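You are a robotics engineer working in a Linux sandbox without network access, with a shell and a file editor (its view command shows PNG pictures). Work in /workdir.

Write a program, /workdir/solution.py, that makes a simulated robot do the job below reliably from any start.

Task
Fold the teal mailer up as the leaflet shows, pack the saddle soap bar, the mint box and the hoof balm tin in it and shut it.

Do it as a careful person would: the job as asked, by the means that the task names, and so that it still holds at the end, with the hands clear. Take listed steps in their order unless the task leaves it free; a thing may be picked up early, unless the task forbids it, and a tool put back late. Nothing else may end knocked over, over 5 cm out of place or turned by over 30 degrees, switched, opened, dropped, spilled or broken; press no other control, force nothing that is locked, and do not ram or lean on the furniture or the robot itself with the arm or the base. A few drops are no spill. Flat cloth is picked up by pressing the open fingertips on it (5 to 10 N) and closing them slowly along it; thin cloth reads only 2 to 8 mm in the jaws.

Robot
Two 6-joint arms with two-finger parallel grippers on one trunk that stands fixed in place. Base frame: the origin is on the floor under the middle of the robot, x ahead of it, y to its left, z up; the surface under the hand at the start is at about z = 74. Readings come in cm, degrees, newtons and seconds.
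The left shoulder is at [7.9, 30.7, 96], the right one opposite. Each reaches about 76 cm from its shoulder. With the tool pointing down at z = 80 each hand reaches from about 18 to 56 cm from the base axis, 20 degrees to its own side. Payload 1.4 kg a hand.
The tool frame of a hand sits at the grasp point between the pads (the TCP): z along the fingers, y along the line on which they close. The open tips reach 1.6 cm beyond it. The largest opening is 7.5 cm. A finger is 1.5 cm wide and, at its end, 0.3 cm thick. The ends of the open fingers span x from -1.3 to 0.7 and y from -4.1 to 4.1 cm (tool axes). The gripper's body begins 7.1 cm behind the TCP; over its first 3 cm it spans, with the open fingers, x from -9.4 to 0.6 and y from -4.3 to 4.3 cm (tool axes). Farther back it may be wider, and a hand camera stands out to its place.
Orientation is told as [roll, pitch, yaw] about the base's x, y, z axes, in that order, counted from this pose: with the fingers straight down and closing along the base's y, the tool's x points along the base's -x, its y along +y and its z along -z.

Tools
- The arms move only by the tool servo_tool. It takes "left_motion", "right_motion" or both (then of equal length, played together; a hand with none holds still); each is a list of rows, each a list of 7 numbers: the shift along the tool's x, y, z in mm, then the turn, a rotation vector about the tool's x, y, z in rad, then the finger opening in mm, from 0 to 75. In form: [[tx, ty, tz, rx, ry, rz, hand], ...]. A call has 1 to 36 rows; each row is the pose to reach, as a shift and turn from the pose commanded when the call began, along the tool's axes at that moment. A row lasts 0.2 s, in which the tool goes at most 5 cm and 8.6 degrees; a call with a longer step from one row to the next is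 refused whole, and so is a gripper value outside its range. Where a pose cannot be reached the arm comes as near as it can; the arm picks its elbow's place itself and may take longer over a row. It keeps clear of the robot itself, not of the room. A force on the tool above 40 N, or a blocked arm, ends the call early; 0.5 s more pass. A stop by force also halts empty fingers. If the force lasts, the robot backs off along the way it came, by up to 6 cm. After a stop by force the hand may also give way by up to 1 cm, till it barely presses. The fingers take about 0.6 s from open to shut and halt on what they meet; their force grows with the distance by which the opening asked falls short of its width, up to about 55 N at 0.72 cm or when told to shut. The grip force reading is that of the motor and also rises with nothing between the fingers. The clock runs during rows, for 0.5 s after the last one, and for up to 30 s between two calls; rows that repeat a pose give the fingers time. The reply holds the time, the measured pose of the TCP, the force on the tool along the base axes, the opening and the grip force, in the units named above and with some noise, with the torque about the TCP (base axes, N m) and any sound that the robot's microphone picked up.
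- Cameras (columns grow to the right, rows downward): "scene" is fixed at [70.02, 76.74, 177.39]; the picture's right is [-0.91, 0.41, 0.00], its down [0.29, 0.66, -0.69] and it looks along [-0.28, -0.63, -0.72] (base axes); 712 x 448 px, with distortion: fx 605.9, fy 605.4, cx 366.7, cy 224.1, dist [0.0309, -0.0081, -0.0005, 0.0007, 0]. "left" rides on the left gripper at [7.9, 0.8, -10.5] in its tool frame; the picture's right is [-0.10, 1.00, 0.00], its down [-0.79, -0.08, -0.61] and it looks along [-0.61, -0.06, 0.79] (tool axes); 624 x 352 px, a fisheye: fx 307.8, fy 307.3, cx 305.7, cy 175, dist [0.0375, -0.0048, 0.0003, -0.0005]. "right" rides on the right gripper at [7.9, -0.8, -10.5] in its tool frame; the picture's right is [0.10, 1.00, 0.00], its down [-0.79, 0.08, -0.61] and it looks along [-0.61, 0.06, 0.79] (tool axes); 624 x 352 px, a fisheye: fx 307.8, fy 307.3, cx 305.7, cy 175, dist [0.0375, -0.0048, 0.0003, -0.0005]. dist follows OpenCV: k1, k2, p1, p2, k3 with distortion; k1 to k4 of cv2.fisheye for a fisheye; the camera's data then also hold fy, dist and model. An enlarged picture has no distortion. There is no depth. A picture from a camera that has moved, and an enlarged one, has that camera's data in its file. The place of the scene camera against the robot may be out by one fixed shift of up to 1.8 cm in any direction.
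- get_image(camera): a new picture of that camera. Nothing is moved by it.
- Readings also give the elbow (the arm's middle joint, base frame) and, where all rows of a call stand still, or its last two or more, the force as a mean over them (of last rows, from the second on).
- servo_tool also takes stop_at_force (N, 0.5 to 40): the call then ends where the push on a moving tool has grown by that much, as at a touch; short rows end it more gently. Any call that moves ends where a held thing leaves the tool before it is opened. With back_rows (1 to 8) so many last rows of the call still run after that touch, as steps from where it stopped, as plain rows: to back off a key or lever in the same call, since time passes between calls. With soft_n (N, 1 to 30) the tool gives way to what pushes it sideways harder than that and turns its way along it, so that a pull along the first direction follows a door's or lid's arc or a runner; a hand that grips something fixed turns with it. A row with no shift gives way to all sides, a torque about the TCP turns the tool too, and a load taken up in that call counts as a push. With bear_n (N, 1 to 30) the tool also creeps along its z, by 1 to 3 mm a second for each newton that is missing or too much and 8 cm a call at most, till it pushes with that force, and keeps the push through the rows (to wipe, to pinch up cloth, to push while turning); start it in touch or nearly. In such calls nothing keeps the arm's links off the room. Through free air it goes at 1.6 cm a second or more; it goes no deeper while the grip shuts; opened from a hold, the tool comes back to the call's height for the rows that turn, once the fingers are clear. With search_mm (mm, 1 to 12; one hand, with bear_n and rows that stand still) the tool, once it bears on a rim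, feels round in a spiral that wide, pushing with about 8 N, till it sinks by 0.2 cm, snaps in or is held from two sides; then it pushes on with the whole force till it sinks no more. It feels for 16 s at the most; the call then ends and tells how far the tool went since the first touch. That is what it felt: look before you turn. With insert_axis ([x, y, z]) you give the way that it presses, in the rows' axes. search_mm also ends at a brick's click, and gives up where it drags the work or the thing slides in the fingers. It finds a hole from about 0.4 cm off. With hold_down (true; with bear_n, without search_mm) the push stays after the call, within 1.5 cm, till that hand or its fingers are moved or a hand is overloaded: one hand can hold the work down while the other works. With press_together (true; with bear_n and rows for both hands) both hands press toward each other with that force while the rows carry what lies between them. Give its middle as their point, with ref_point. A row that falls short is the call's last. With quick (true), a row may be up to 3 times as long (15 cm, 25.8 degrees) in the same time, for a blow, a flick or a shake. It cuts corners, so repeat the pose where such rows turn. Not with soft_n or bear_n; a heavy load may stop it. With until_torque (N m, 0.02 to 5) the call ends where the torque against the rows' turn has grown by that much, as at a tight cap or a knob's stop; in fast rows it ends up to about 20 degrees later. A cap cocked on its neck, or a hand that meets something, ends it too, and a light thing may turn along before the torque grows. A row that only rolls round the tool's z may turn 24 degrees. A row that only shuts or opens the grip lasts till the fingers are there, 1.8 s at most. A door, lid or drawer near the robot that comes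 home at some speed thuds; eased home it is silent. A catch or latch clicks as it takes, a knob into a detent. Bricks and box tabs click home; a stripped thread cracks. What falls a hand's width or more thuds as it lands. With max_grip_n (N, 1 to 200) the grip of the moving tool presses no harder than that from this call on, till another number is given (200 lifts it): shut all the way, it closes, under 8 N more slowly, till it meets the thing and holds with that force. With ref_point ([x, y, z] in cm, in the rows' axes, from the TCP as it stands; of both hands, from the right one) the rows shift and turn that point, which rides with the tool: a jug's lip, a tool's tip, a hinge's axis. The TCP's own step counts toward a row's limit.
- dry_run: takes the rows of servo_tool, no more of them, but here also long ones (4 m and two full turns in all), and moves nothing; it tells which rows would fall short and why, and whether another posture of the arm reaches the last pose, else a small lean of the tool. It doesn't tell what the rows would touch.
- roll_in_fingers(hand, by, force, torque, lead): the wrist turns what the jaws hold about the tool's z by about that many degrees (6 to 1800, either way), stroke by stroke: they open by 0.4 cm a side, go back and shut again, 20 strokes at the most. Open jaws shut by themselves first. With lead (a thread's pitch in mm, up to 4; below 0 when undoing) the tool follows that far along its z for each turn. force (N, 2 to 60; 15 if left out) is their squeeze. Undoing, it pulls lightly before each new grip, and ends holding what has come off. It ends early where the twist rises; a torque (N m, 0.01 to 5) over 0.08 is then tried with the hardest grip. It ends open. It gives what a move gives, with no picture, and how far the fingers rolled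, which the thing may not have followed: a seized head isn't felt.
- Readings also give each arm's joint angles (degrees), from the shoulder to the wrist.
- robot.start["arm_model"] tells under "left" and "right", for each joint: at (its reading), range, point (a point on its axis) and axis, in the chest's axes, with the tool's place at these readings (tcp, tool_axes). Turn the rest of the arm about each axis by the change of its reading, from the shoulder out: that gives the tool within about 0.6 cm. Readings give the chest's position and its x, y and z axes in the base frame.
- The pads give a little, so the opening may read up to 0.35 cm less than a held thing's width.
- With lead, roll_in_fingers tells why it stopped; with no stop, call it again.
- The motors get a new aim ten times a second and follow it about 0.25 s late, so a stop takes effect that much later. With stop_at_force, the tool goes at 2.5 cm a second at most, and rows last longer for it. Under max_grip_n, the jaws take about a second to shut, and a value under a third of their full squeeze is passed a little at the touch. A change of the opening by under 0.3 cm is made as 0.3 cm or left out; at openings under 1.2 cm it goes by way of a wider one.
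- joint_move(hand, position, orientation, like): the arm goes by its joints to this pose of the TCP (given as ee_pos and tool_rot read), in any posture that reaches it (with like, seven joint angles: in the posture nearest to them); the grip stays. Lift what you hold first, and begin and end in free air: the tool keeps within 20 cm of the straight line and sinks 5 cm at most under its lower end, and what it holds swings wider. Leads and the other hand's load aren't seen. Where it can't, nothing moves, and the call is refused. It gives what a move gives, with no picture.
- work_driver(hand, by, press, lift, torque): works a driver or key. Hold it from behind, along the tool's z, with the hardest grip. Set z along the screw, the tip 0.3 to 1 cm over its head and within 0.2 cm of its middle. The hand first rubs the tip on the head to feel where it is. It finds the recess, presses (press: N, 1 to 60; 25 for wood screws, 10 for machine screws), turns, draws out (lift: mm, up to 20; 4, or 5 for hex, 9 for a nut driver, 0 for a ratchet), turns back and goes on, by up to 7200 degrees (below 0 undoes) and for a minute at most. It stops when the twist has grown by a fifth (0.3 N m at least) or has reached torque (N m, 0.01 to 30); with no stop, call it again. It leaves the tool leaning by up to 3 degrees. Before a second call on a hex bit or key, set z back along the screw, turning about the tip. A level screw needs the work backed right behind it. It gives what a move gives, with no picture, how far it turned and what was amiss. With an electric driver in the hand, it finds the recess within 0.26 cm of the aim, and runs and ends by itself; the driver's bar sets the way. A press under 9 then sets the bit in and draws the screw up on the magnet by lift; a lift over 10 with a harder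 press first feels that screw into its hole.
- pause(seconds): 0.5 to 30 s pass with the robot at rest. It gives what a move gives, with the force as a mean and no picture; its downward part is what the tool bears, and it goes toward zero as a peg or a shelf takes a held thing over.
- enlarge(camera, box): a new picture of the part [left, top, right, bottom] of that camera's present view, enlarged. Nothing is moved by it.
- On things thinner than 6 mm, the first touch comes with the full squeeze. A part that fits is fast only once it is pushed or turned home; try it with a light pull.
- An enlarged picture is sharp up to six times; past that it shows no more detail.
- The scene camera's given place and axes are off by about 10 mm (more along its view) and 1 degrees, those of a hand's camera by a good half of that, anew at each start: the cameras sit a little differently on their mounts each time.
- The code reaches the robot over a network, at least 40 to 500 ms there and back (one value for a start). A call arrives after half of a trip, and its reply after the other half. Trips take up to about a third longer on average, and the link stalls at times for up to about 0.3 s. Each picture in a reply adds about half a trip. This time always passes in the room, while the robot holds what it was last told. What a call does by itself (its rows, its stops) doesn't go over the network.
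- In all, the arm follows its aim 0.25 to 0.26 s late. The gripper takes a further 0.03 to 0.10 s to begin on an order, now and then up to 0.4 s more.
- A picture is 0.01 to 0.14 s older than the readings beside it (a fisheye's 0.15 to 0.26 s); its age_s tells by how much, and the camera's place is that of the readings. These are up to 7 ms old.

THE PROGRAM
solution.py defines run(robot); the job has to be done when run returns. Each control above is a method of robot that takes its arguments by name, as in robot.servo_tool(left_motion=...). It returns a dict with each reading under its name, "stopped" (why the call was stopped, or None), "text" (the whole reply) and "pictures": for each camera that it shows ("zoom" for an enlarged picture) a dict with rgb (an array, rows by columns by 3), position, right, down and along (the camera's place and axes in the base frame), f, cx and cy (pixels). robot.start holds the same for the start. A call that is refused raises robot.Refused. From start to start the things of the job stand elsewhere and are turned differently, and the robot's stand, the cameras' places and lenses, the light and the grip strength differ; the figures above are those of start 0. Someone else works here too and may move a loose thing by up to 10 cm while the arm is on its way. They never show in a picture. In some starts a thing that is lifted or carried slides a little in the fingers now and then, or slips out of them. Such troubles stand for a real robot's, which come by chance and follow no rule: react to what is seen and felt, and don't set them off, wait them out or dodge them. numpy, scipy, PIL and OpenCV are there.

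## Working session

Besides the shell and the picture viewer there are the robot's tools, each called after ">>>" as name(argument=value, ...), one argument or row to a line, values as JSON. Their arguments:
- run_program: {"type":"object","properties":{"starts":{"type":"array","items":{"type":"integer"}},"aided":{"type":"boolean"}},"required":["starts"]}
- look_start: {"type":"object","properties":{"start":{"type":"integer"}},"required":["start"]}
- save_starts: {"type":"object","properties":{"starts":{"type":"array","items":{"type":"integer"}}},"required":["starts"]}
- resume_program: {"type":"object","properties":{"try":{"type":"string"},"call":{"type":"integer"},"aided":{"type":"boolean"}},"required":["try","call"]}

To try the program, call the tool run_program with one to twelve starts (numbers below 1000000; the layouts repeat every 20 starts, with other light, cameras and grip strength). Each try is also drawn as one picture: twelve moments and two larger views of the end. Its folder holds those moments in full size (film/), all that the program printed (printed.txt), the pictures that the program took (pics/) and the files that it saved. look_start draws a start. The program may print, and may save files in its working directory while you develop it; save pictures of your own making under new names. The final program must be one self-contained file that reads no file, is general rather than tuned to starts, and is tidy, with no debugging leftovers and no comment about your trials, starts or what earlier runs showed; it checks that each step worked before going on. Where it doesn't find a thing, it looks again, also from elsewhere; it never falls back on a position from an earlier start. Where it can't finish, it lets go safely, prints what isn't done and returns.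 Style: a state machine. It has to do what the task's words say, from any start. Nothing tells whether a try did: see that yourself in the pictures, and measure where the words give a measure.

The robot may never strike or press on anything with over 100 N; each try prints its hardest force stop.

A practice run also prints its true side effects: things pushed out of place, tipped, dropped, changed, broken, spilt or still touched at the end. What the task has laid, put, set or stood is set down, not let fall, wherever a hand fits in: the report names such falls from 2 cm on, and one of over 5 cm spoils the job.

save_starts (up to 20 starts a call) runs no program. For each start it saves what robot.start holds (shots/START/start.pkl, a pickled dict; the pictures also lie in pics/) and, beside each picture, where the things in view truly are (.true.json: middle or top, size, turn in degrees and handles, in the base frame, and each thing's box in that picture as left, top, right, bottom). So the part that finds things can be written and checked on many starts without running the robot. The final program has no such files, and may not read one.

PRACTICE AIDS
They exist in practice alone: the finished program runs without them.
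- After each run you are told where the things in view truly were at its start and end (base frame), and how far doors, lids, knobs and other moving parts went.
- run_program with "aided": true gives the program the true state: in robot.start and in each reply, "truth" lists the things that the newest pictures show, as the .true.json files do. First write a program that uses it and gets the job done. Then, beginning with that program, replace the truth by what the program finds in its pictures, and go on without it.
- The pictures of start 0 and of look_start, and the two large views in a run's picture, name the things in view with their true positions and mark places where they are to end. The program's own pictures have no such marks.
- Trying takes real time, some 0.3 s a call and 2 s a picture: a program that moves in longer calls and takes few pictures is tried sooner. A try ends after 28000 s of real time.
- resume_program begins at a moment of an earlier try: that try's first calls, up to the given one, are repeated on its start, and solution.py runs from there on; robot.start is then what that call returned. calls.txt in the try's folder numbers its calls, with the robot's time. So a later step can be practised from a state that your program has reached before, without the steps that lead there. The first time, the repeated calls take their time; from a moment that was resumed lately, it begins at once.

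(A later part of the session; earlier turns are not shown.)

```bash
cd /workdir; cat src/f_job.py
```

```text
# ---------------------------------------------------------------- the job

LOOK = Pose(vec(14, -4, 17), tool(55, (-28, 18)), 7.5)
ASIDE = Pose(vec(25, -4, 16), tool(35, (-20, 10)), 7.5)
SURVEY = [Pose(vec(*tip), tool(yaw, lean), 7.5) for tip, yaw, lean in (
    ((22, -9, 22), 0, (0, 0)), ((30, -4, 21), -65, (8, 8)), ((24, 3, 20), -10, (0, 14)),
    ((17, -5, 21), 70, (-8, 0)), ((15, -6, 15), 30, (-25, 0)))]
CLOSE_VIEWS = [Pose(vec(*tip), tool(yaw, lean), 7.5) for tip, yaw, lean in (
    ((16, 0, 7), 20, (10, 0)), ((8, -9, 8), 0, (0, 28)), ((3, -2, 8), -45, (0, 5)), ((6, 5, 10), 0, (0, 22)),
    ((5, 0, 8), 0, (-30, 0)), ((6, -5, 9), 45, (-18, 18)), ((8, 0, 8), 80, (-40, 0)), ((10, 3, 10), 60, (0, 0)))]

# Outlines on one side of the mailer: what has to lie on the table, and what the card and the hands take up
# in front of the leaflet.
FOOTING = [(10, -6), (10, 6), (2, -9.5)]
FLAT_OUTLINE = [(0, 28), (7, 27.6), (14, 19.5), (19, 14)]
LEAD_OUTLINE = [(25, 21), (29, 18), (31, 14)]
WORK_OUTLINE = [(0, 20), (12, 21), (25, 21), (33, 17), (39, 3)]

# Boxes (middle X, Y, half width, half depth) that the card sweeps, or in which the fingers pass low over the table.
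BLANK_ZONES = [(0, 0, 22.6, 5.4), (0, 4.8, 13.7, 16.3), (0, 24, 7.8, 3.2)]
SHOVEL_ZONE = (18, 14.5, 5.5, 7.5)
WORK_ZONES = [(0, 0.5, 31, 6.5), (0, 15, 14.5, 28.5)]

SHUT = {'lid': 90, 'tuck': 90, 'left wing': 90, 'right wing': 90}
TRIES = 4


def outline(mailer, points, sides=(-1, 1)):
    return mailer.world([(side * x, y, 0) for side in sides for x, y in points])


class Plan:
    """The place for the first creases, which need the most room, the place for all the rest,
    and the hand that leads the first creases."""

    def __init__(self, ground):
        self.ground = ground
        grid = [SQUARE.but({'x': x, 'y': y, 'yaw': yaw})
                for x in np.arange(29.5, 42) for y in np.arange(-8, 9, 2) for yaw in (-95, -90, -85)]
        self.first, self.lead = min(((mailer, hand) for hand in ('right', 'left') for mailer in grid), key=self.flat_cost)
        self.work = min(grid, key=lambda mailer: self.cost(mailer, outline(mailer, WORK_OUTLINE), 1.2))

    def cost(self, mailer, reach, x_spread):
        lack = (np.maximum(-on_map(self.ground.room, reach), 0).max()
                + np.maximum(0.5 - on_map(self.ground.table, outline(mailer, FOOTING)), 0).max())
        return (4 * lack + ((mailer['x'] - SQUARE['x']) / x_spread) ** 2
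                + (mailer['y'] / 5) ** 2 + ((mailer['yaw'] + 90) / 4) ** 2)

    def flat_cost(self, choice):
        mailer, hand = choice
        reach = np.vstack([outline(mailer, FLAT_OUTLINE), outline(mailer, LEAD_OUTLINE, [SIDE[hand]])])
        return self.cost(mailer, reach, 6)

    def clearance(self, points, blank):
        """How far points lie from where the card and the fingers have yet to pass; blank is the mailer while flat."""
        zones = [(self.work, zone) for zone in WORK_ZONES]
        if blank:
            zones.append((self.first, vec(SIDE[self.lead], 1, 1, 1) * SHOVEL_ZONE))
            zones += [(blank.toward(self.first, part), zone) for part in (0.25, 0.5, 0.75, 1) for zone in BLANK_ZONES]
        beyond = np.array([np.abs(mailer.local(points)[..., :2] - zone[:2]) - zone[2:] for mailer, zone in zones])
        return (np.linalg.norm(np.maximum(beyond, 0), axis=-1) + np.minimum(beyond.max(-1), 0)).min(0)

    def parking_place(self, item, spot, taken, blank, farthest):
        """The nearest place for this thing that is out of the way, handy and clear of the points that are taken."""
        hand, points = hand_for(spot.centre), MAP_POINTS[::2, ::2].reshape(-1, 3)
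        reach = np.linalg.norm((points - arm_base(SIDE[hand]))[:, :2], axis=1)
        points, reach = points[(reach > 28) & (reach < farthest)], reach[(reach > 28) & (reach < farthest)]
        corners = footprint(item, points, bearing(hand, points))
        clear, inside = self.clearance(corners, blank).min(-1), on_map(self.ground.table, corners).min(-1)
        apart = np.min([np.linalg.norm(corners - point, axis=-1).min(-1) for point in taken] or [clear + 9], 0)
        lacks = [(3 - clear) / 2, 5 * (1.2 - clear), (4 - inside) / 2, 5 * (1 - inside), (5 - apart) / 2, 5 * (2.5 - apart),
                 32 - reach, 30 - points[:, 0], 10 + SIDE[hand] * points[:, 1]]
        cost = 10 * np.maximum(lacks, 0).sum(0) + np.linalg.norm(points - spot.centre, axis=1) + np.abs(reach - 40) / 2
        return points[cost.argmin()]


class Job(Moves):
    """A state machine: after each step it looks, and the next state follows from what it then finds undone."""

    def __init__(self, robot):
        super().__init__(Rig(robot), None)
        self.carrier = Carrier(self.rig)
        self.sessions, self.calibrated = [], False
        self.ground = self.plan = self.lead = self.tin_hand = None
        self.spots, self.packed, self.locked = {}, set(), set()
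        self.tries = Counter()

    def run(self):
        while state := self.next_state():
            self.tries[state] += 1
            if self.tries[state] > TRIES * (3 if state == ('shift',) else 1):
                print('Not done:', ' '.join(state).replace('_', ' '), 'and what follows it.')
                return
            self.attempt(state)

    def attempt(self, state):
        try:
            getattr(self, state[0])(*state[1:])
        except (Setback, self.rig.robot.Refused) as setback:
            print(' '.join(state), '-', setback)
            self.recover()

    def next_state(self):
        mailer = self.mailer
        if mailer is None:
            return ('survey',)
        ears = {hand: min(mailer[f'{hand} front ear'], mailer[f'{hand} back ear']) for hand in HANDS}
        begun, flat = max(ears.values()) > 40, self.flat()
        if len(self.packed) == len(ITEMS) and self.opening() < 60:
            return None if self.opening() < 4 else ('press',) if self.opening() < 31 else ('close',)
        for item in ITEMS:
            if not self.locked and self.in_the_way(item):
                return 'park', item.name
        if not mailer.near(self.plan.first if flat else self.plan.work, 2.2, 4.5):
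            return ('shift',)
        if not self.calibrated:
            return ('calibrate',)
        if flat:
            return ('crease',)
        for wall in ('back', 'front'):
            if not begun and mailer[wall] < 80 - 4 * self.tries[wall + '_wall',]:
                return (wall + '_wall',)
        for hand in (OTHER[self.lead], self.lead):
            if ears[hand] < 78 and mailer[f'{hand} outer'] < 70:
                return 'ears', hand
        for hand in (self.lead, OTHER[self.lead]):
            if not self.rolled(hand):
                return 'side', hand
            if hand not in self.locked:
                return 'lock', hand
        for item in ITEMS:
            if item.name not in self.packed:
                return 'pack', item.name
        if mailer['tuck'] < 65 and min(mailer[f'{hand} wing'] for hand in HANDS) < 40:
            return ('tuck',)
        for hand in HANDS:
            if mailer[f'{hand} wing'] < 84 - 2 * self.tries['wing', hand]:
                return 'wing', hand
        return ('close',)

    def rolled(self, hand):
        return self.mailer[f'{hand} outer'] > 80 and self.mailer[f'{hand} top'] + self.mailer[f'{hand} inner'] > 165

    def flat(self):
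        """The mailer, as long as its front and back creases are not broken."""
        if min(self.mailer['back'] - 22, self.mailer['front'] - 7) < 0:
            return self.mailer

    def in_the_way(self, item):
        spot = self.spots.get(item.name)
        return spot and self.plan.clearance(footprint(item, spot.centre, spot.heading), self.flat()).min() < 0.5

    # ------------------------------------------------------------ looking

    def both(self, pose, mailer=None, **options):
        self.rig.move({hand: arm.sweep(self.placed(hand, pose, mailer or self.stand()))
                       for hand, arm in self.rig.hands.items()}, speed=3.5, turn=7, **options)

    def stand(self):
        """The frame for looking and waiting: the mailer's, as far as that is safe for the hands."""
        return SQUARE.but({'x': np.clip(self.mailer['x'], 34, 41), 'y': np.clip(self.mailer['y'], -8, 8)})

    def look(self, expected=None):
        """Finds the mailer anew, starting from the creases' expected angles."""
        self.mailer = self.mailer.but(expected or {})
        self.both(LOOK, rest=5)
        self.mailer = self.measure([self.rig.view(hand) for hand in HANDS])

    def measure(self, views):
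        fixed = [name for hand in self.locked for name in side_creases(hand)]
        mailer, self.agreement = estimate(views, self.mailer, [name for name in CREASES if name not in fixed])
        return mailer

    def in_box(self, points):
        return np.all(np.abs(self.mailer.local(points)[..., :2]) < (8, 4.6), -1)

    def find(self, item, views, boxed=False):
        if boxed:
            return find_item(item, views, self.in_box, CARD)
        return find_item(item, views, lambda points: on_map(self.ground.table, points) > 0)

    def fit_arms(self, blank, views):
        """Adds these views of the flat blank to the arms' calibration; gives the blank's true place."""
        sessions = self.sessions + [(blank, [view for view in views if fit_camera(view, blank) > 50])]
        for _ in range(2):
            if min(sum(view.hand == hand for view in sessions[-1][1]) for hand in HANDS) < 2:
                raise Setback('too few pictures show the blank')
            blanks, misfits = calibrate(self.rig.hands, sessions)
            good = iter(misfits < 3)
            sessions = [(blank, [view for view in views if next(good)]) for blank, (_, views) in zip(blanks, sessions)]
            if misfits.max() < 3:
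                break
        self.sessions = sessions
        self.rig.wait()
        for view in views:
            arm = self.rig.hands[view.hand]
            view.eye, view.axes = arm.camera(view.q + arm.deviation(view.q, view.lead))
        for arm in self.rig.hands.values():
            arm.recalibrated(self.rig.reply)
        return blanks[-1]

    def survey(self):
        views = []
        for pose in SURVEY:
            self.both(pose, SQUARE, rest=5)
            views += [self.rig.view(hand) for hand in HANDS]
        blank = search_blank(views)
        if blank is None:
            raise Setback('no flat mailer is in sight')
        self.mailer = self.fit_arms(blank, views)
        self.ground = Ground(views, self.mailer)
        self.plan = Plan(self.ground)
        self.lead = self.plan.lead
        self.spots = {item.name: spot for item in ITEMS if (spot := self.find(item, views))}

    def calibrate(self):
        views, stand = [], self.stand().but({'x': max(self.mailer['x'], 36)})
        self.both(ASIDE)
        for hand, arm in self.rig.hands.items():
            for pose in [self.placed(hand, pose, stand) for pose in CLOSE_VIEWS] + [self.placed(hand, LOOK, self.stand())]:
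                if arm.ease(pose) > 0:
                    self.rig.move({hand: [pose]}, speed=3, turn=6, rest=5)
                    views.append(self.rig.view(hand))
            self.go(hand, ASIDE, speed=3.5)
        self.mailer = self.fit_arms(self.mailer, views)
        self.calibrated = True
        self.look()

    def recover(self):
        """Lets go, backs out the way that the fingers came, and looks."""
        for _ in range(3):
            try:
                self.back_out()
                if self.mailer:
                    self.look()
                return
            except (Setback, self.rig.robot.Refused) as setback:
                print('backing out -', setback)

    def back_out(self):
        rig, paths = self.rig, {}
        if rig.adrift:
            rig.regain()
        if rig.laden:
            self.carrier.put_aside(rig.laden)
        for hand, arm in rig.hands.items():
            held = rig.at(hand).gap
            free = Pose(arm.pose.tip, arm.pose.R, min(held + 2, 7.5) if held > 0.1 else 0)
            away = [free._replace(tip=free.tip - back * free.R[:, 2] + rise * EZ) for back, rise in ((8, 1), (5, 1), (0, 5))]
            low = free.tip[2] < TABLE + 18
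            paths[hand] = [free._replace(gap=arm.pose.gap), free, free, max(away, key=lambda pose: min(arm.ease(pose), 0)) if low else free]
        rig.move(paths, speed=1.5)

    # ------------------------------------------------------------ folding

    def shift(self):
        mailer, goal = self.mailer, self.plan.first if self.flat() else self.plan.work
        if mailer['front'] > 60:
            self.rig.move({OTHER[self.lead]: [self.placed(OTHER[self.lead], ASIDE, self.stand())]})
            self.drag_by_wall(self.lead, goal)
        else:
            self.drag(goal, [(12.5, 0), (19, 0)] + ([(11, 8), (10.5, 17)] if mailer['back'] < 12 else []))
        self.look()

    def crease(self):
        """Breaks the front and the back crease, from under the lid."""
        lead, other = self.lead, OTHER[self.lead]
        cramped = np.clip((34.5 - self.mailer['x']) / 5, 0, 1)
        self.go(lead, Pose(vec(20, 10, 12), tool(10, (-15, 12)), 3.5))
        self.hold(other, 7, 15.5, 21, 3 + 12 * sind(self.mailer['back']), (-33, 8), 0.2)
        if self.mailer[f'{lead} wing'] < 8:
            self.scoop_wing(lead)
        self.slide_under_lid(lead)
        if self.where(lead)[0] > 7.8:
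            raise Setback('the finger did not get under the lid')
        self.let_go(other, 3)
        self.hold(other, 2, -7.4, 22, 2.5, (-30 + 12 * cramped, -12 * cramped))
        self.tip_base(lead)
        self.let_go(other, 4)
        self.hold(other, 6.5, 0.3, 23, 3, (-35, 10 - 5 * cramped))
        self.raise_back_wall(lead)
        self.let_go(other, 8)
        self.go(lead, Pose(vec(21, 8, 12), tool(20, (-45, 10)), 7.5))
        self.look({'front': 18, 'back': 42, f'{lead} wing': 14})

    def back_wall(self):
        lead, other = self.lead, OTHER[self.lead]
        self.go(lead, Pose(vec(23, 5, 14), tool(50, (-48, 5)), 7.5))
        self.hold(other, 5.5, -1.5, 25, 4, (-38, 12))
        self.bend_back_wall(lead, 11 + 4 * self.tries['back_wall',])
        self.let_go(other, 8)
        self.look({'back': 87, 'lid': -38, 'left back ear': -34, 'right back ear': -34})

    def front_wall(self):
        lead, other = self.lead, OTHER[self.lead]
        self.go(lead, Pose(vec(17, -10, 10), tool(85, (-38, 8))))
        self.hold(other, 5.5, 1.8, 25, 5)
        self.bend_front_wall(lead, 8 + 4 * self.tries['front_wall',])
        self.let_go(other, 10)
        self.look({'front': 87, 'left front ear': -14, 'right front ear': -14})

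    def ears(self, hand):
        other, due = OTHER[hand], [wall for wall in ('front', 'back') if self.mailer[f'{hand} {wall} ear'] < 78]
        self.go(hand, Pose(vec(22, -2, 11), tool(10, (-48, 0))))
        self.clasp(other)
        self.mailer = self.mailer.but({'front': 90})
        for wall in due:
            self.fold_ear(hand, wall)
        self.go(hand, Pose(vec(22, 0, 12), tool(30, (-40, 0))))
        self.unclasp(other)
        self.look({'front': 84, 'back': min(self.mailer['back'], 72), **{f'{hand} {wall} ear': 93 for wall in due}})

    def side(self, hand):
        other = OTHER[hand]
        self.go(hand, Pose(vec(22, -1, 11), tool(10, (-48, 10))))
        self.clasp(other)
        if self.mailer['back'] < 84:
            self.right_back_wall(hand)
        self.raise_side(hand)
        if not self.roll_side(hand):
            raise Setback('the inner wall did not roll over')
        self.unclasp(other)
        self.go(other, Pose(vec(22, -3, 14), tool(0, (-25, 15)), 5))
        if self.lock_side(hand):
            self.locked.add(hand)
        self.unclasp(hand)
        self.look({'front': 88, 'back': 88, **{f'{hand} {part}': 90 for part in ('outer', 'top', 'inner', 'front ear', 'back ear')}})

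    def lock(self, hand):
        self.go(OTHER[hand], ASIDE)
        self.straddle_side(hand)
        if self.lock_side(hand, 12 + 4 * self.tries['lock', hand]) or self.tries['lock', hand] > 1:
            self.locked.add(hand)
        self.unclasp(hand)
        self.look()

    def tuck(self):
        """One hand holds the lid upright while the other folds the tuck flap and the wing on its side."""
        holder = min(HANDS, key=lambda hand: (self.mailer[f'{hand} wing'] > 40, SIDE[hand] * (self.mailer['y'] + 1.5) < 0))
        other = OTHER[holder]
        self.go(holder, Pose(vec(24, 3, 15), tool(45, (-45, 0)), 7.5))
        self.clasp(other, force=12, height=3, opening=4)
        self.clasp_lid(holder)
        self.unclasp(other)
        self.go(other, Pose(vec(12, 1, 24), tool(80, (-45, 12)), 4.5))
        self.fold_tuck(other, 135 + 4 * self.tries['tuck',])
        self.go(other, Pose(vec(16, 1, 21), tool(50, (-55, 10))))
        if self.mailer[f'{other} wing'] < 84:
            self.go(other, Pose(vec(20, 7, 16), tool(10, (-65, 10))))
            self.fold_wing(other, 0.7, 155)
        self.stand_lid(holder)
        self.unclasp(holder)
        self.look({'lid': -4, 'tuck': 80, f'{other} wing': 92})

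    def wing(self, hand):
        other = OTHER[hand]
        self.go(hand, Pose(vec(24, 7, 15), tool(30, (-60, 10))))
        self.clasp(other, force=14, height=3, opening=4)
        self.fold_wing(hand, 1.9, 162 + 3 * self.tries['wing', hand])
        self.unclasp(other)
        self.look({f'{hand} wing': 88})

    def over_lid(self):
        """Brings the nearer hand over the lid and the other one aside."""
        hand = 'right' if self.mailer['y'] < 1.5 else 'left'
        self.go(OTHER[hand], ASIDE)
        self.go(hand, Pose(vec(14, 0, 23), tool(70, (-40, 10)), 6))
        return hand

    def close(self):
        hand = self.over_lid()
        self.take_lid(hand)
        self.lower_lid(hand)
        self.press_lid(hand, 12)
        self.look(SHUT)

    def press(self):
        hand = self.over_lid()
        self.go(hand, self.pressing_lid(self.opening() + 25, 0))
        self.go(hand, self.pressing_lid(self.opening(), 2), speed=0.8)
        self.press_lid(hand, 12 + 3 * self.tries['press',])
        self.look(SHUT)

    # ------------------------------------------------------------ packing

    def search(self, item):
        """Looks for a thing from one place after another."""
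        for pose in SURVEY[:4]:
            self.both(pose, SQUARE, rest=5)
            if spot := self.find(item, [self.rig.view(hand) for hand in HANDS]):
                return spot
        raise Setback(f'the {item.name} is not in sight')

    def parking_place(self, item, spot, farthest):
        taken = [point for other in ITEMS if other != item and other.name in self.spots
                 for point in footprint(other, *self.spots[other.name][:2])]
        return self.plan.parking_place(item, spot, taken, self.flat(), farthest)

    def look_closely(self, item, grasp, spot, tolerance):
        """Whether the hand's camera finds the thing where the grasp expects it; and both, set right."""
        found = self.find(item, [self.rig.view(grasp.hand)])
        if not found:
            return False, grasp, None
        turn = wrap(found.heading - grasp.heading, 180) if item.length > item.width else 0
        agreed = np.linalg.norm(found.centre - spot.centre) < tolerance and abs(turn) < 12
        return agreed, grasp._replace(heading=grasp.heading + turn), found

    def pick(self, item, leans=LEANS):
        """Finds the thing, brings it within reach if need be, and takes it once a close look agrees."""
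        spot = self.spots.pop(item.name, None)
        self.both(ASIDE)
        for _ in range(6):
            spot = spot or self.search(item)
            grasp = self.carrier.plan_grasp(item, spot, self.mailer, leans)
            if grasp is None:
                spot = self.carrier.fetch(item, spot, self.parking_place(item, spot, 44), self.mailer)
                spot = self.carrier.plan_grasp(item, spot, self.mailer, leans) and spot
                continue
            self.carrier.hover(grasp, spot)
            agreed, grasp, spot = self.look_closely(item, grasp, spot, 2.0)
            if not agreed:
                continue
            self.carrier.reach_round(grasp, spot)
            agreed, grasp, nearer = self.look_closely(item, grasp, spot, 1.2)
            spot = nearer or spot
            if agreed or not nearer:        # from so low down the sheen may hide its colour; the grip will tell
                self.carrier.take(item, grasp, spot)
                return grasp, spot
            self.carrier.back_off(grasp.hand)
        raise Setback(f'the {item.name} could not be taken')

    def park(self, name):
        item = next(item for item in ITEMS if item.name == name)
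        grasp, spot = self.pick(item)
        goal = self.parking_place(item, spot, 49 + min(grasp.lean, 15) / 3)
        grasp = grasp._replace(heading=bearing(grasp.hand, goal))
        self.carrier.travel(grasp.hand, over(goal, *grasp[1:], GRIP_HEIGHT + 3, 0), 0)
        self.carrier.set_down(item, grasp, goal)
        self.spots[name] = self.find(item, [self.rig.view(grasp.hand)]) or self.search(item)
        self.rig.move({grasp.hand: [over(goal, *grasp[1:], 14, 7.5)]}, speed=3.5)

    def pack(self, name):
        """The boxes go in side by side against the back wall, and the tin beside them, on the side that it comes from."""
        item = next(item for item in ITEMS if item.name == name)
        tin = item.length == item.width
        if not self.tin_hand:
            self.tin_hand = hand_for((self.spots.get(ITEMS[-1].name) or self.search(ITEMS[-1])).centre)
        side = SIDE[self.tin_hand]
        if tin:
            self.make_room(self.tin_hand)
        grasp, _ = self.pick(item, LEANS[:2] if tin else LEANS)
        hand, mailer = grasp.hand, self.mailer
        grasp = grasp._replace(heading=mailer['yaw'] + 90 + 90 * side * tin)
        slot, beside = mailer.world(side * item.slot * EX), mailer.world(vec(19 * SIDE[hand], -1, 0))
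        self.carrier.travel(hand, over(beside, *grasp[1:], GRIP_HEIGHT + 2, 0), 0)
        self.carrier.check_hold(item, hand)
        self.rig.move({hand: [over(place, *grasp[1:], GRIP_HEIGHT + HEIGHT + 1.8, 0) for place in (beside, slot)]}, rest=4)
        self.carrier.set_down(item, grasp, slot, CARD, mailer.R @ (-0.8 * side * EX if tin else 1.1 * EY))
        self.rig.move({hand: [over(slot, *grasp[1:], 12, 7.5, 3)]}, rest=4)
        if self.find(item, [self.rig.view(hand)], True):
            self.packed.add(name)
        self.look()

    def make_room(self, hand):
        """Opens the fingers between the side wall and the boxes, which slides these together and away from it."""
        def pose(z, inner, outer):
            return Pose(vec((inner + outer) / 2, 1.1, z), tool(0, (0, 15)), outer - inner)

        self.go(OTHER[hand], ASIDE)
        self.go(hand, pose(10, 4.9, 6.1))
        self.go(hand, pose(1, 4.9, 6.1), speed=1.5, rest=1)
        self.go(hand, pose(1, 2.2, 7), speed=0.3, rest=2)
        self.go(hand, pose(1, 3, 6.6), pose(11, 3, 6.6), speed=1.5)


def run(robot):
    Job(robot).run()
```

```bash
cd /workdir; cat dev/w.py; cat dev/build.py; cat dev/sum.py; cat dev/gr.py
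```

```text
import io
ZOOM=(); WATCH=('lid','tuck','left wing','right wing'); STOP=None; SNAP=False; TRACE=(); FIRST=None; COUNT=None
def dumps(obj):
    class P(pickle.Pickler):
        def persistent_id(s,o):
            if isinstance(o,Spy): return 'robot'
            if isinstance(o,type) and globals().get(o.__name__) is o: return o.__name__
    f=io.BytesIO(); P(f).dump(obj); return f.getvalue()
def loads(b,robot=None):
    class U(pickle.Unpickler):
        def persistent_load(s,n): return robot if n=='robot' else globals()[n]
    return U(io.BytesIO(b)).load()
def pack_view(v): return dict(hand=v.hand,picture=dict(rgb=cv2.imencode('.png',v.rgb)[1],f=v.focal[0],fy=v.focal[1],cx=v.centre[0],cy=v.centre[1],dist=v.lens[:-1][::-1]),q=v.q,lead=v.lead,pose=(v.eye,v.axes))
def brief(m,seen=None): return f"M({m['x']:.1f},{m['y']:.1f},{m['yaw']:.0f}) "+' '.join(f"{abbr(k)}{'=' if seen is None or k in seen else '~'}{m[k]:.0f}" for k in NAMES[1:] if abs(m[k])>2.5)
class Dev(Job):
    off={k:0 for k in PLACE}; state=()
    @property
    def spy(s): return s.rig.robot
    def record(s,kind,views,**more):
        pickle.dump(dict(kind=kind,state=s.state,n=s.spy.n,views=[pack_view(v) for v in views],truth=s.spy.truth,seen=s.seen(views),off=s.off,mailer=s.mailer and s.mailer.values,**more),open(f'rec_{s.spy.n:03d}_{kind}.pkl','wb'))
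    def seen(s,views): return {n for v in views for n in getattr(v,'names',())}
    def aided(s): return 'teal mailer' in s.spy.truth
    def fit_arms(s,blank,views):
        s.record('cal',views,blank=blank.values,arms={h:(a.errors,a.seat) for h,a in s.rig.hands.items()}); m=super().fit_arms(blank,views)
        if s.aided(): t=s.spy.mailer(); s.off={k:m[k]-t[k] for k in PLACE}
        print('  cal',len(s.sessions[-1][1]),'of',len(views),brief(m),'off',np.array(list(s.off.values()))); return m
    def survey(s):
        super().survey(); print('  places',brief(s.plan.first),brief(s.plan.work),s.lead)
    def measure(s,views):
        s.record('look',views); m=super().measure(views); err=''
        if s.aided():
            t=s.spy.mailer(); seen={SHORT.get(n[12:]) for n in s.seen(views)}
            err=f"| {np.array([m[k]-t[k]-s.off[k] for k in PLACE])} "+' '.join(f'{abbr(k)}{m[k]-t[k]:+.0f}' for k in NAMES[1:] if k in seen and abs(m[k]-t[k])>5)
        print(f'  saw a{s.agreement:.2f}',brief(m),err); return m
    def find(s,item,views,boxed=False):
        s.record('find'+item.name[0],views,item=item.name,level=TABLE+CARD*boxed); t=s.spy.truth.get(item.name) if item.name in s.seen(views) else None
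        spot=super().find(item,views,boxed)
        print('  find',item.name.split()[-2],spot and f'{(s.mailer.local(spot.centre) if boxed else spot.centre)[:2]} {spot.heading:.0f} f{spot.fit:.2f}',*(('err',spot.centre[:2]-t['centre'][:2]) if t and spot else ())); return spot
    def attempt(s,state):
        if STOP and state[0] in STOP: print('stop before',state); raise SystemExit
        s.done=getattr(s,'done',0)+1
        if COUNT and s.done>COUNT: raise SystemExit
        s.state=state; print(f'{s.spy.n} t{s.spy.time:.0f}',*state); super().attempt(state)
        s.keep()
    def keep(s):
        for _,views in s.sessions:
            for v in views: [v.__dict__.pop(k,0) for k in list(v.__dict__) if getattr(v.__dict__[k],'size',0)>1000]
        s.rig.reply={k:v for k,v in s.rig.reply.items() if k not in('pictures','truth')}
        open(f'ck_{s.spy.n:03d}.pkl','wb').write(pickle.dumps(dict(n=s.spy.n,time=s.spy.time,job=dumps(s),truth=s.spy.truth,scene={k:v for k,v in s.spy.scene.items() if k!='rgb'})))
_view=Rig.view
def view(rig,hand,picture=None):
    v=_view(rig,hand,picture); v.names=list(getattr(rig.robot,'new',())); return v
Rig.view=view
_move=Rig.move
def move(rig,paths,**o):
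    f=sys._getframe(1); names=[]
    while f: names.append((f.f_code.co_name,f.f_lineno)); f=f.f_back
    names=[n for n in names if n[0] not in('go','move')]; hit=[n for n in names if n[0] in TRACE]
    try: _move(rig,paths,**o)
    finally:
        if hit:
            m=JOB.mailer; n=rig.robot.n
            for h in HANDS:
                p,w=rig.at(h),rig.hands[h].pose; k=vec(SIDE[h],1,1)
                if h in paths or np.abs(p.tip-w.tip).max()>.6: print(f"    {n} {names[0][0]} {h[0]}{'' if h in paths else '(idle)'} tip={(m.local(p.tip)*k).round(1)} e={((p.tip-w.tip)@m.R*k).round(1)} dR={(logrot(p.R@w.R.T)@m.R).round(0)} g={p.gap:.2f}")
            if SNAP:
                new={}
                if SNAP is True or 'z' in SNAP: zoom(rig.robot,m,*ZOOM); new.update(rig.robot.new)
                for h in HANDS:
                    if SNAP is not True and h[0] in SNAP: rig.robot.get_image(camera=h); new.update(rig.robot.new)
                t=new.get('teal mailer'); print('       ',t and f"M({t['centre'][0]},{t['centre'][1]},{t['centre'][2]},{t['yaw']:.0f})",' '.join(f"{abbr(SHORT[n[12:]])}={t['now']:.0f}" for n,t in new.items() if SHORT.get(n[12:]) in WATCH))
Rig.move=move
def zoom(spy,m,at=(0,3,5),half=17):
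    c=spy.scene; d=m.world(at)-c['position']; z=d@c['along']; u=c['cx']+c['f']*(d@c['right'])/z; v=c['cy']+c['f']*(d@c['down'])/z; r=half*c['f']/z
    spy.enlarge(camera='scene',box=[int(b) for b in (max(0,u-r*1.5),max(0,v-r),min(712,u+r*1.5),min(448,v+r))])
def begin(robot):
    if not CHECKPOINTS: return Dev(Spy(robot))
    D=[pickle.loads(zlib.decompress(base64.b64decode(c))) for c in CHECKPOINTS]; J=[(d,loads(d['job'],Spy(robot,d['n']))) for d in D]
    d,job=min(J,key=lambda j:abs(j[1].rig.reply['time']-robot.start['time'])); spy=job.rig.robot; spy.scene=d['scene']
    if spy.truth or 'truth' in robot.start: spy.truth=d['truth']
    job.done=0; job.tries.clear(); return job
@logged
def run(robot):
    global JOB
    JOB=job=begin(robot)
    try:
        if FIRST: FIRST(job)
        job.run(); print(f'end {job.spy.n} t{job.spy.time:.0f}')
    except SystemExit: pass
"""build.py [experiment.py[,more.py] [checkpoint.pkl ...]] -> solution.py (no argument: the final program)"""
import sys,glob,base64,zlib,pickle
s=''.join(open(f).read() for f in sorted(glob.glob('/workdir/src/*.py')))
if len(sys.argv)>1:
    s+=open('/workdir/dev/hooks.py').read()
    B=[open(f,'rb').read() for f in sys.argv[2:]]; s+=f"CHECKPOINTS={[base64.b64encode(zlib.compress(b)) for b in B]!r}\n"
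    s+=''.join(open(f).read() for f in sys.argv[1].split(','))
open('/workdir/solution.py','w').write(s); compile(s,'solution.py','exec')
"""sum.py RUN [-v]: compact logs of a run"""
import sys,glob,re
KEY={'crease':'front back lw rw','back_wall':'back lid lbe rbe','front_wall':'front back lfe rfe','ears':'front back lfe lbe rfe rbe','side':'front back','tuck':'lid tuck lw rw','wing':'lid tuck lw rw','close':'back lid tuck lw rw','press':'back lid tuck lw rw','pack':'lid','shift':'','calibrate':'','lock':''}
for d in sorted(glob.glob(f'/workdir/runs/{sys.argv[1]}*')):
    out=[]; st=''
    for l in open(d+'/log.txt'):
        l=l.rstrip()
        if m:=re.match(r'(\d+) t(\d+) (\S+) ?(.*)',l): st=m[3]; out.append(f"\n {m[1]} {m[3]}{' '+m[4].split()[-1] if m[4] else ''}:" if st in('survey','crease','ears','pack','tuck') and not(st=='ears' and 'ears' in ''.join(out[-4:])) else f" | {m[1]} {m[3]}{' '+m[4].split()[-1] if m[4] else ''}:")
        elif m:=re.match(r'  saw a(\S+) (M\S+) ([^|]*)(?:\| \[(.*?)\] ?(.*))?',l):
            v=dict(p.split('=') for p in m[3].split()); keys=KEY.get(st,'').split()
            if st=='side': keys+=[h+p for h in 'lr' for p in 'oti' if h+p in v and v[h+p]!='90' and abs(int(v[h+p]))>9]
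            err=[e for e in (m[5] or '').split() if not re.match(r'[lr][ti][+-](\d|1[0-2])$',e) and not re.match(r'\w+[+-][5-7]$',e)]
            pe=[float(x) for x in (m[4] or '0').split()]
            out.append(' '+' '.join(([m[2]] if st in('shift','calibrate','side','close') else [])+[f'{k}{v[k]}' for k in keys if k in v]+(['a'+m[1]] if float(m[1])<.7 else [])+(['ERR']+err if err else [])+([f'PERR{pe}'] if max(map(abs,pe[:2]))>.5 else [])))
        elif m:=re.match(r'  find (\w+) (None|\[(.*?)\] (\S+) f(\S+))',l): out.append(f" {m[1][0]}"+('-' if m[2]=='None' else '('+','.join(f'{float(x):.0f}' if st!='pack' or abs(float(m[3].split()[0]))>9 else f'{float(x):.1f}' for x in m[3].split())+(f' f{m[5]}' if float(m[5])<.5 else '')+')'))
        elif 'heard: click' in l: out.append(' click')
        elif 'left the tool' in l and st in('side','close','lock'): pass
        elif m:=re.match(r'  cal (\d+) of (\d+).*off (.*)',l): out.append(f' cal{m[1]}/{m[2]}{m[3].replace("  "," ")}')
        elif l.startswith('   !'): out.append(' ['+re.sub(r"\['stopped.*|; the commanded.*",'',l[3:])[:110]+']')
        elif l.startswith('    '):
            if '-v' in sys.argv: out.append('\n'+l)
        else: out.append(' '+l.strip())
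    print(d.split('/')[-1]+re.sub(r'( \w\([^)]*\))\1+',r'\1',''.join(out)))
"""gr.py RUN...: top views with the table map"""
exec(open('/workdir/dev/recs.py').read())
def survey(d):
    r=load(sorted(glob.glob(d+'/rec_*_findh.pkl'))[0]); return r['views'],Mailer(r['mailer']),r
def top(views,z=2.4):
    P=cv2.resize(MAP_POINTS,None,fx=z,fy=z); S=[]
    for v in views:
        px=v.project(P); im=sample(v.rgb[...,::-1].astype(np.float32),px,(np.nan,)*3); im[sample(v.hidden,px,1)>.5]=np.nan
        w=np.exp(-np.linalg.norm(P-v.eye,axis=-1)/5)[...,None]*np.isfinite(im); S.append((np.nan_to_num(im)*w,w))
    return (sum(a for a,_ in S)/(sum(w for _,w in S)+1e-20)).astype(np.uint8)
if __name__=='__main__':
  I=[];L=[];z=2.4
  for a in sys.argv[1:]:
    for d in sorted(glob.glob(f'/workdir/runs/{a}*')):
        V,m,r=survey(d); g=Ground(V,m); im=top(V); pl=Plan(g)
        for lay,c in ((g.room,(255,0,0)),(g.table,(0,0,255))):
            cv2.drawContours(im,cv2.findContours((cv2.resize(lay,None,fx=z,fy=z)>0).astype(np.uint8),cv2.RETR_LIST,cv2.CHAIN_APPROX_NONE)[0],-1,c,1)
        for q,c in ((pl.first,(255,255,255)),(pl.work,(0,255,255))):
            for p in q.place(RIM_PANEL[::6],RIM_POINT[::6]): cv2.circle(im,tuple(int(x) for x in (p[:2]-MAP_POINTS[0,0,:2])/MAP_STEP*z),0,c,-1)
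        I.append(np.ascontiguousarray(im[::-1].transpose(1,0,2)[::-1,::-1][:, ::-1])); L.append(d[14:]); print(d[14:],brief(pl.first),brief(pl.work),pl.lead)
  montage(I,'/workdir/view/a.png',2 if len(I)<5 else 3,1 if len(I)<5 else .85,L)
(032) WORKS g11: scoop_wing, slide_under_lid, hold front wall, tip_base, raise_back_wall, bend_back_wall, bend_front_wall -> front 76, back 73. ck_walls (032 call 95).
(033,034) PLATFORM keep-out really: x<17.3 for z<85 (camera centre x>=19.6 or z>=87.7), arm base columns r 6.5. A cut row ends the call and the commanded pose stays there -> rig must re-sync (plan: joint_move to standby after a Setback).
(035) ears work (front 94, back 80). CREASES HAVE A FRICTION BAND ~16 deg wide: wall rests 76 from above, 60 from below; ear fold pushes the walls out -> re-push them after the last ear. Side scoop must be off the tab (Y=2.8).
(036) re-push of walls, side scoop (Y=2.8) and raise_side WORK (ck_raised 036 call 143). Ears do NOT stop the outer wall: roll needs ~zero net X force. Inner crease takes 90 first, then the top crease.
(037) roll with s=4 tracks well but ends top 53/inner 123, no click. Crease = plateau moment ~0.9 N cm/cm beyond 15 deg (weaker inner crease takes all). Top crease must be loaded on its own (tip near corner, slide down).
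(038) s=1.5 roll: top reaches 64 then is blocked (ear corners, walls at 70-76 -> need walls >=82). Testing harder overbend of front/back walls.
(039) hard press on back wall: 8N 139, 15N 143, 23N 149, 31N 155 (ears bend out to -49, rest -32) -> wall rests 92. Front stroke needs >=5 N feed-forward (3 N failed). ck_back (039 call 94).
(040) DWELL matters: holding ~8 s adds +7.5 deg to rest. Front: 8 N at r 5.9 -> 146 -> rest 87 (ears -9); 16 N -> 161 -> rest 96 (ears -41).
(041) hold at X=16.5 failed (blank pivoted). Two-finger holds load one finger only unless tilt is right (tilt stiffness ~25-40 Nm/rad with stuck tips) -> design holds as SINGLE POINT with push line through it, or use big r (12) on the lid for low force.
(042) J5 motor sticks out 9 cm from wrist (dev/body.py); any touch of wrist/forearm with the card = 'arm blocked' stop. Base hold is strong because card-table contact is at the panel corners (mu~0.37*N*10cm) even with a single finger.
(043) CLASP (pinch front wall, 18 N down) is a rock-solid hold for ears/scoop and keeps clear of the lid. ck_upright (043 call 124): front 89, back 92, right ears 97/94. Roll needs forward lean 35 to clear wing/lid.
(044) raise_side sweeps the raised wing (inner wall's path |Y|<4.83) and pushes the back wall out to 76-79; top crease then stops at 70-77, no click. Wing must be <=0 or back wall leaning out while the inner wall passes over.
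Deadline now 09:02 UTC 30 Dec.
```

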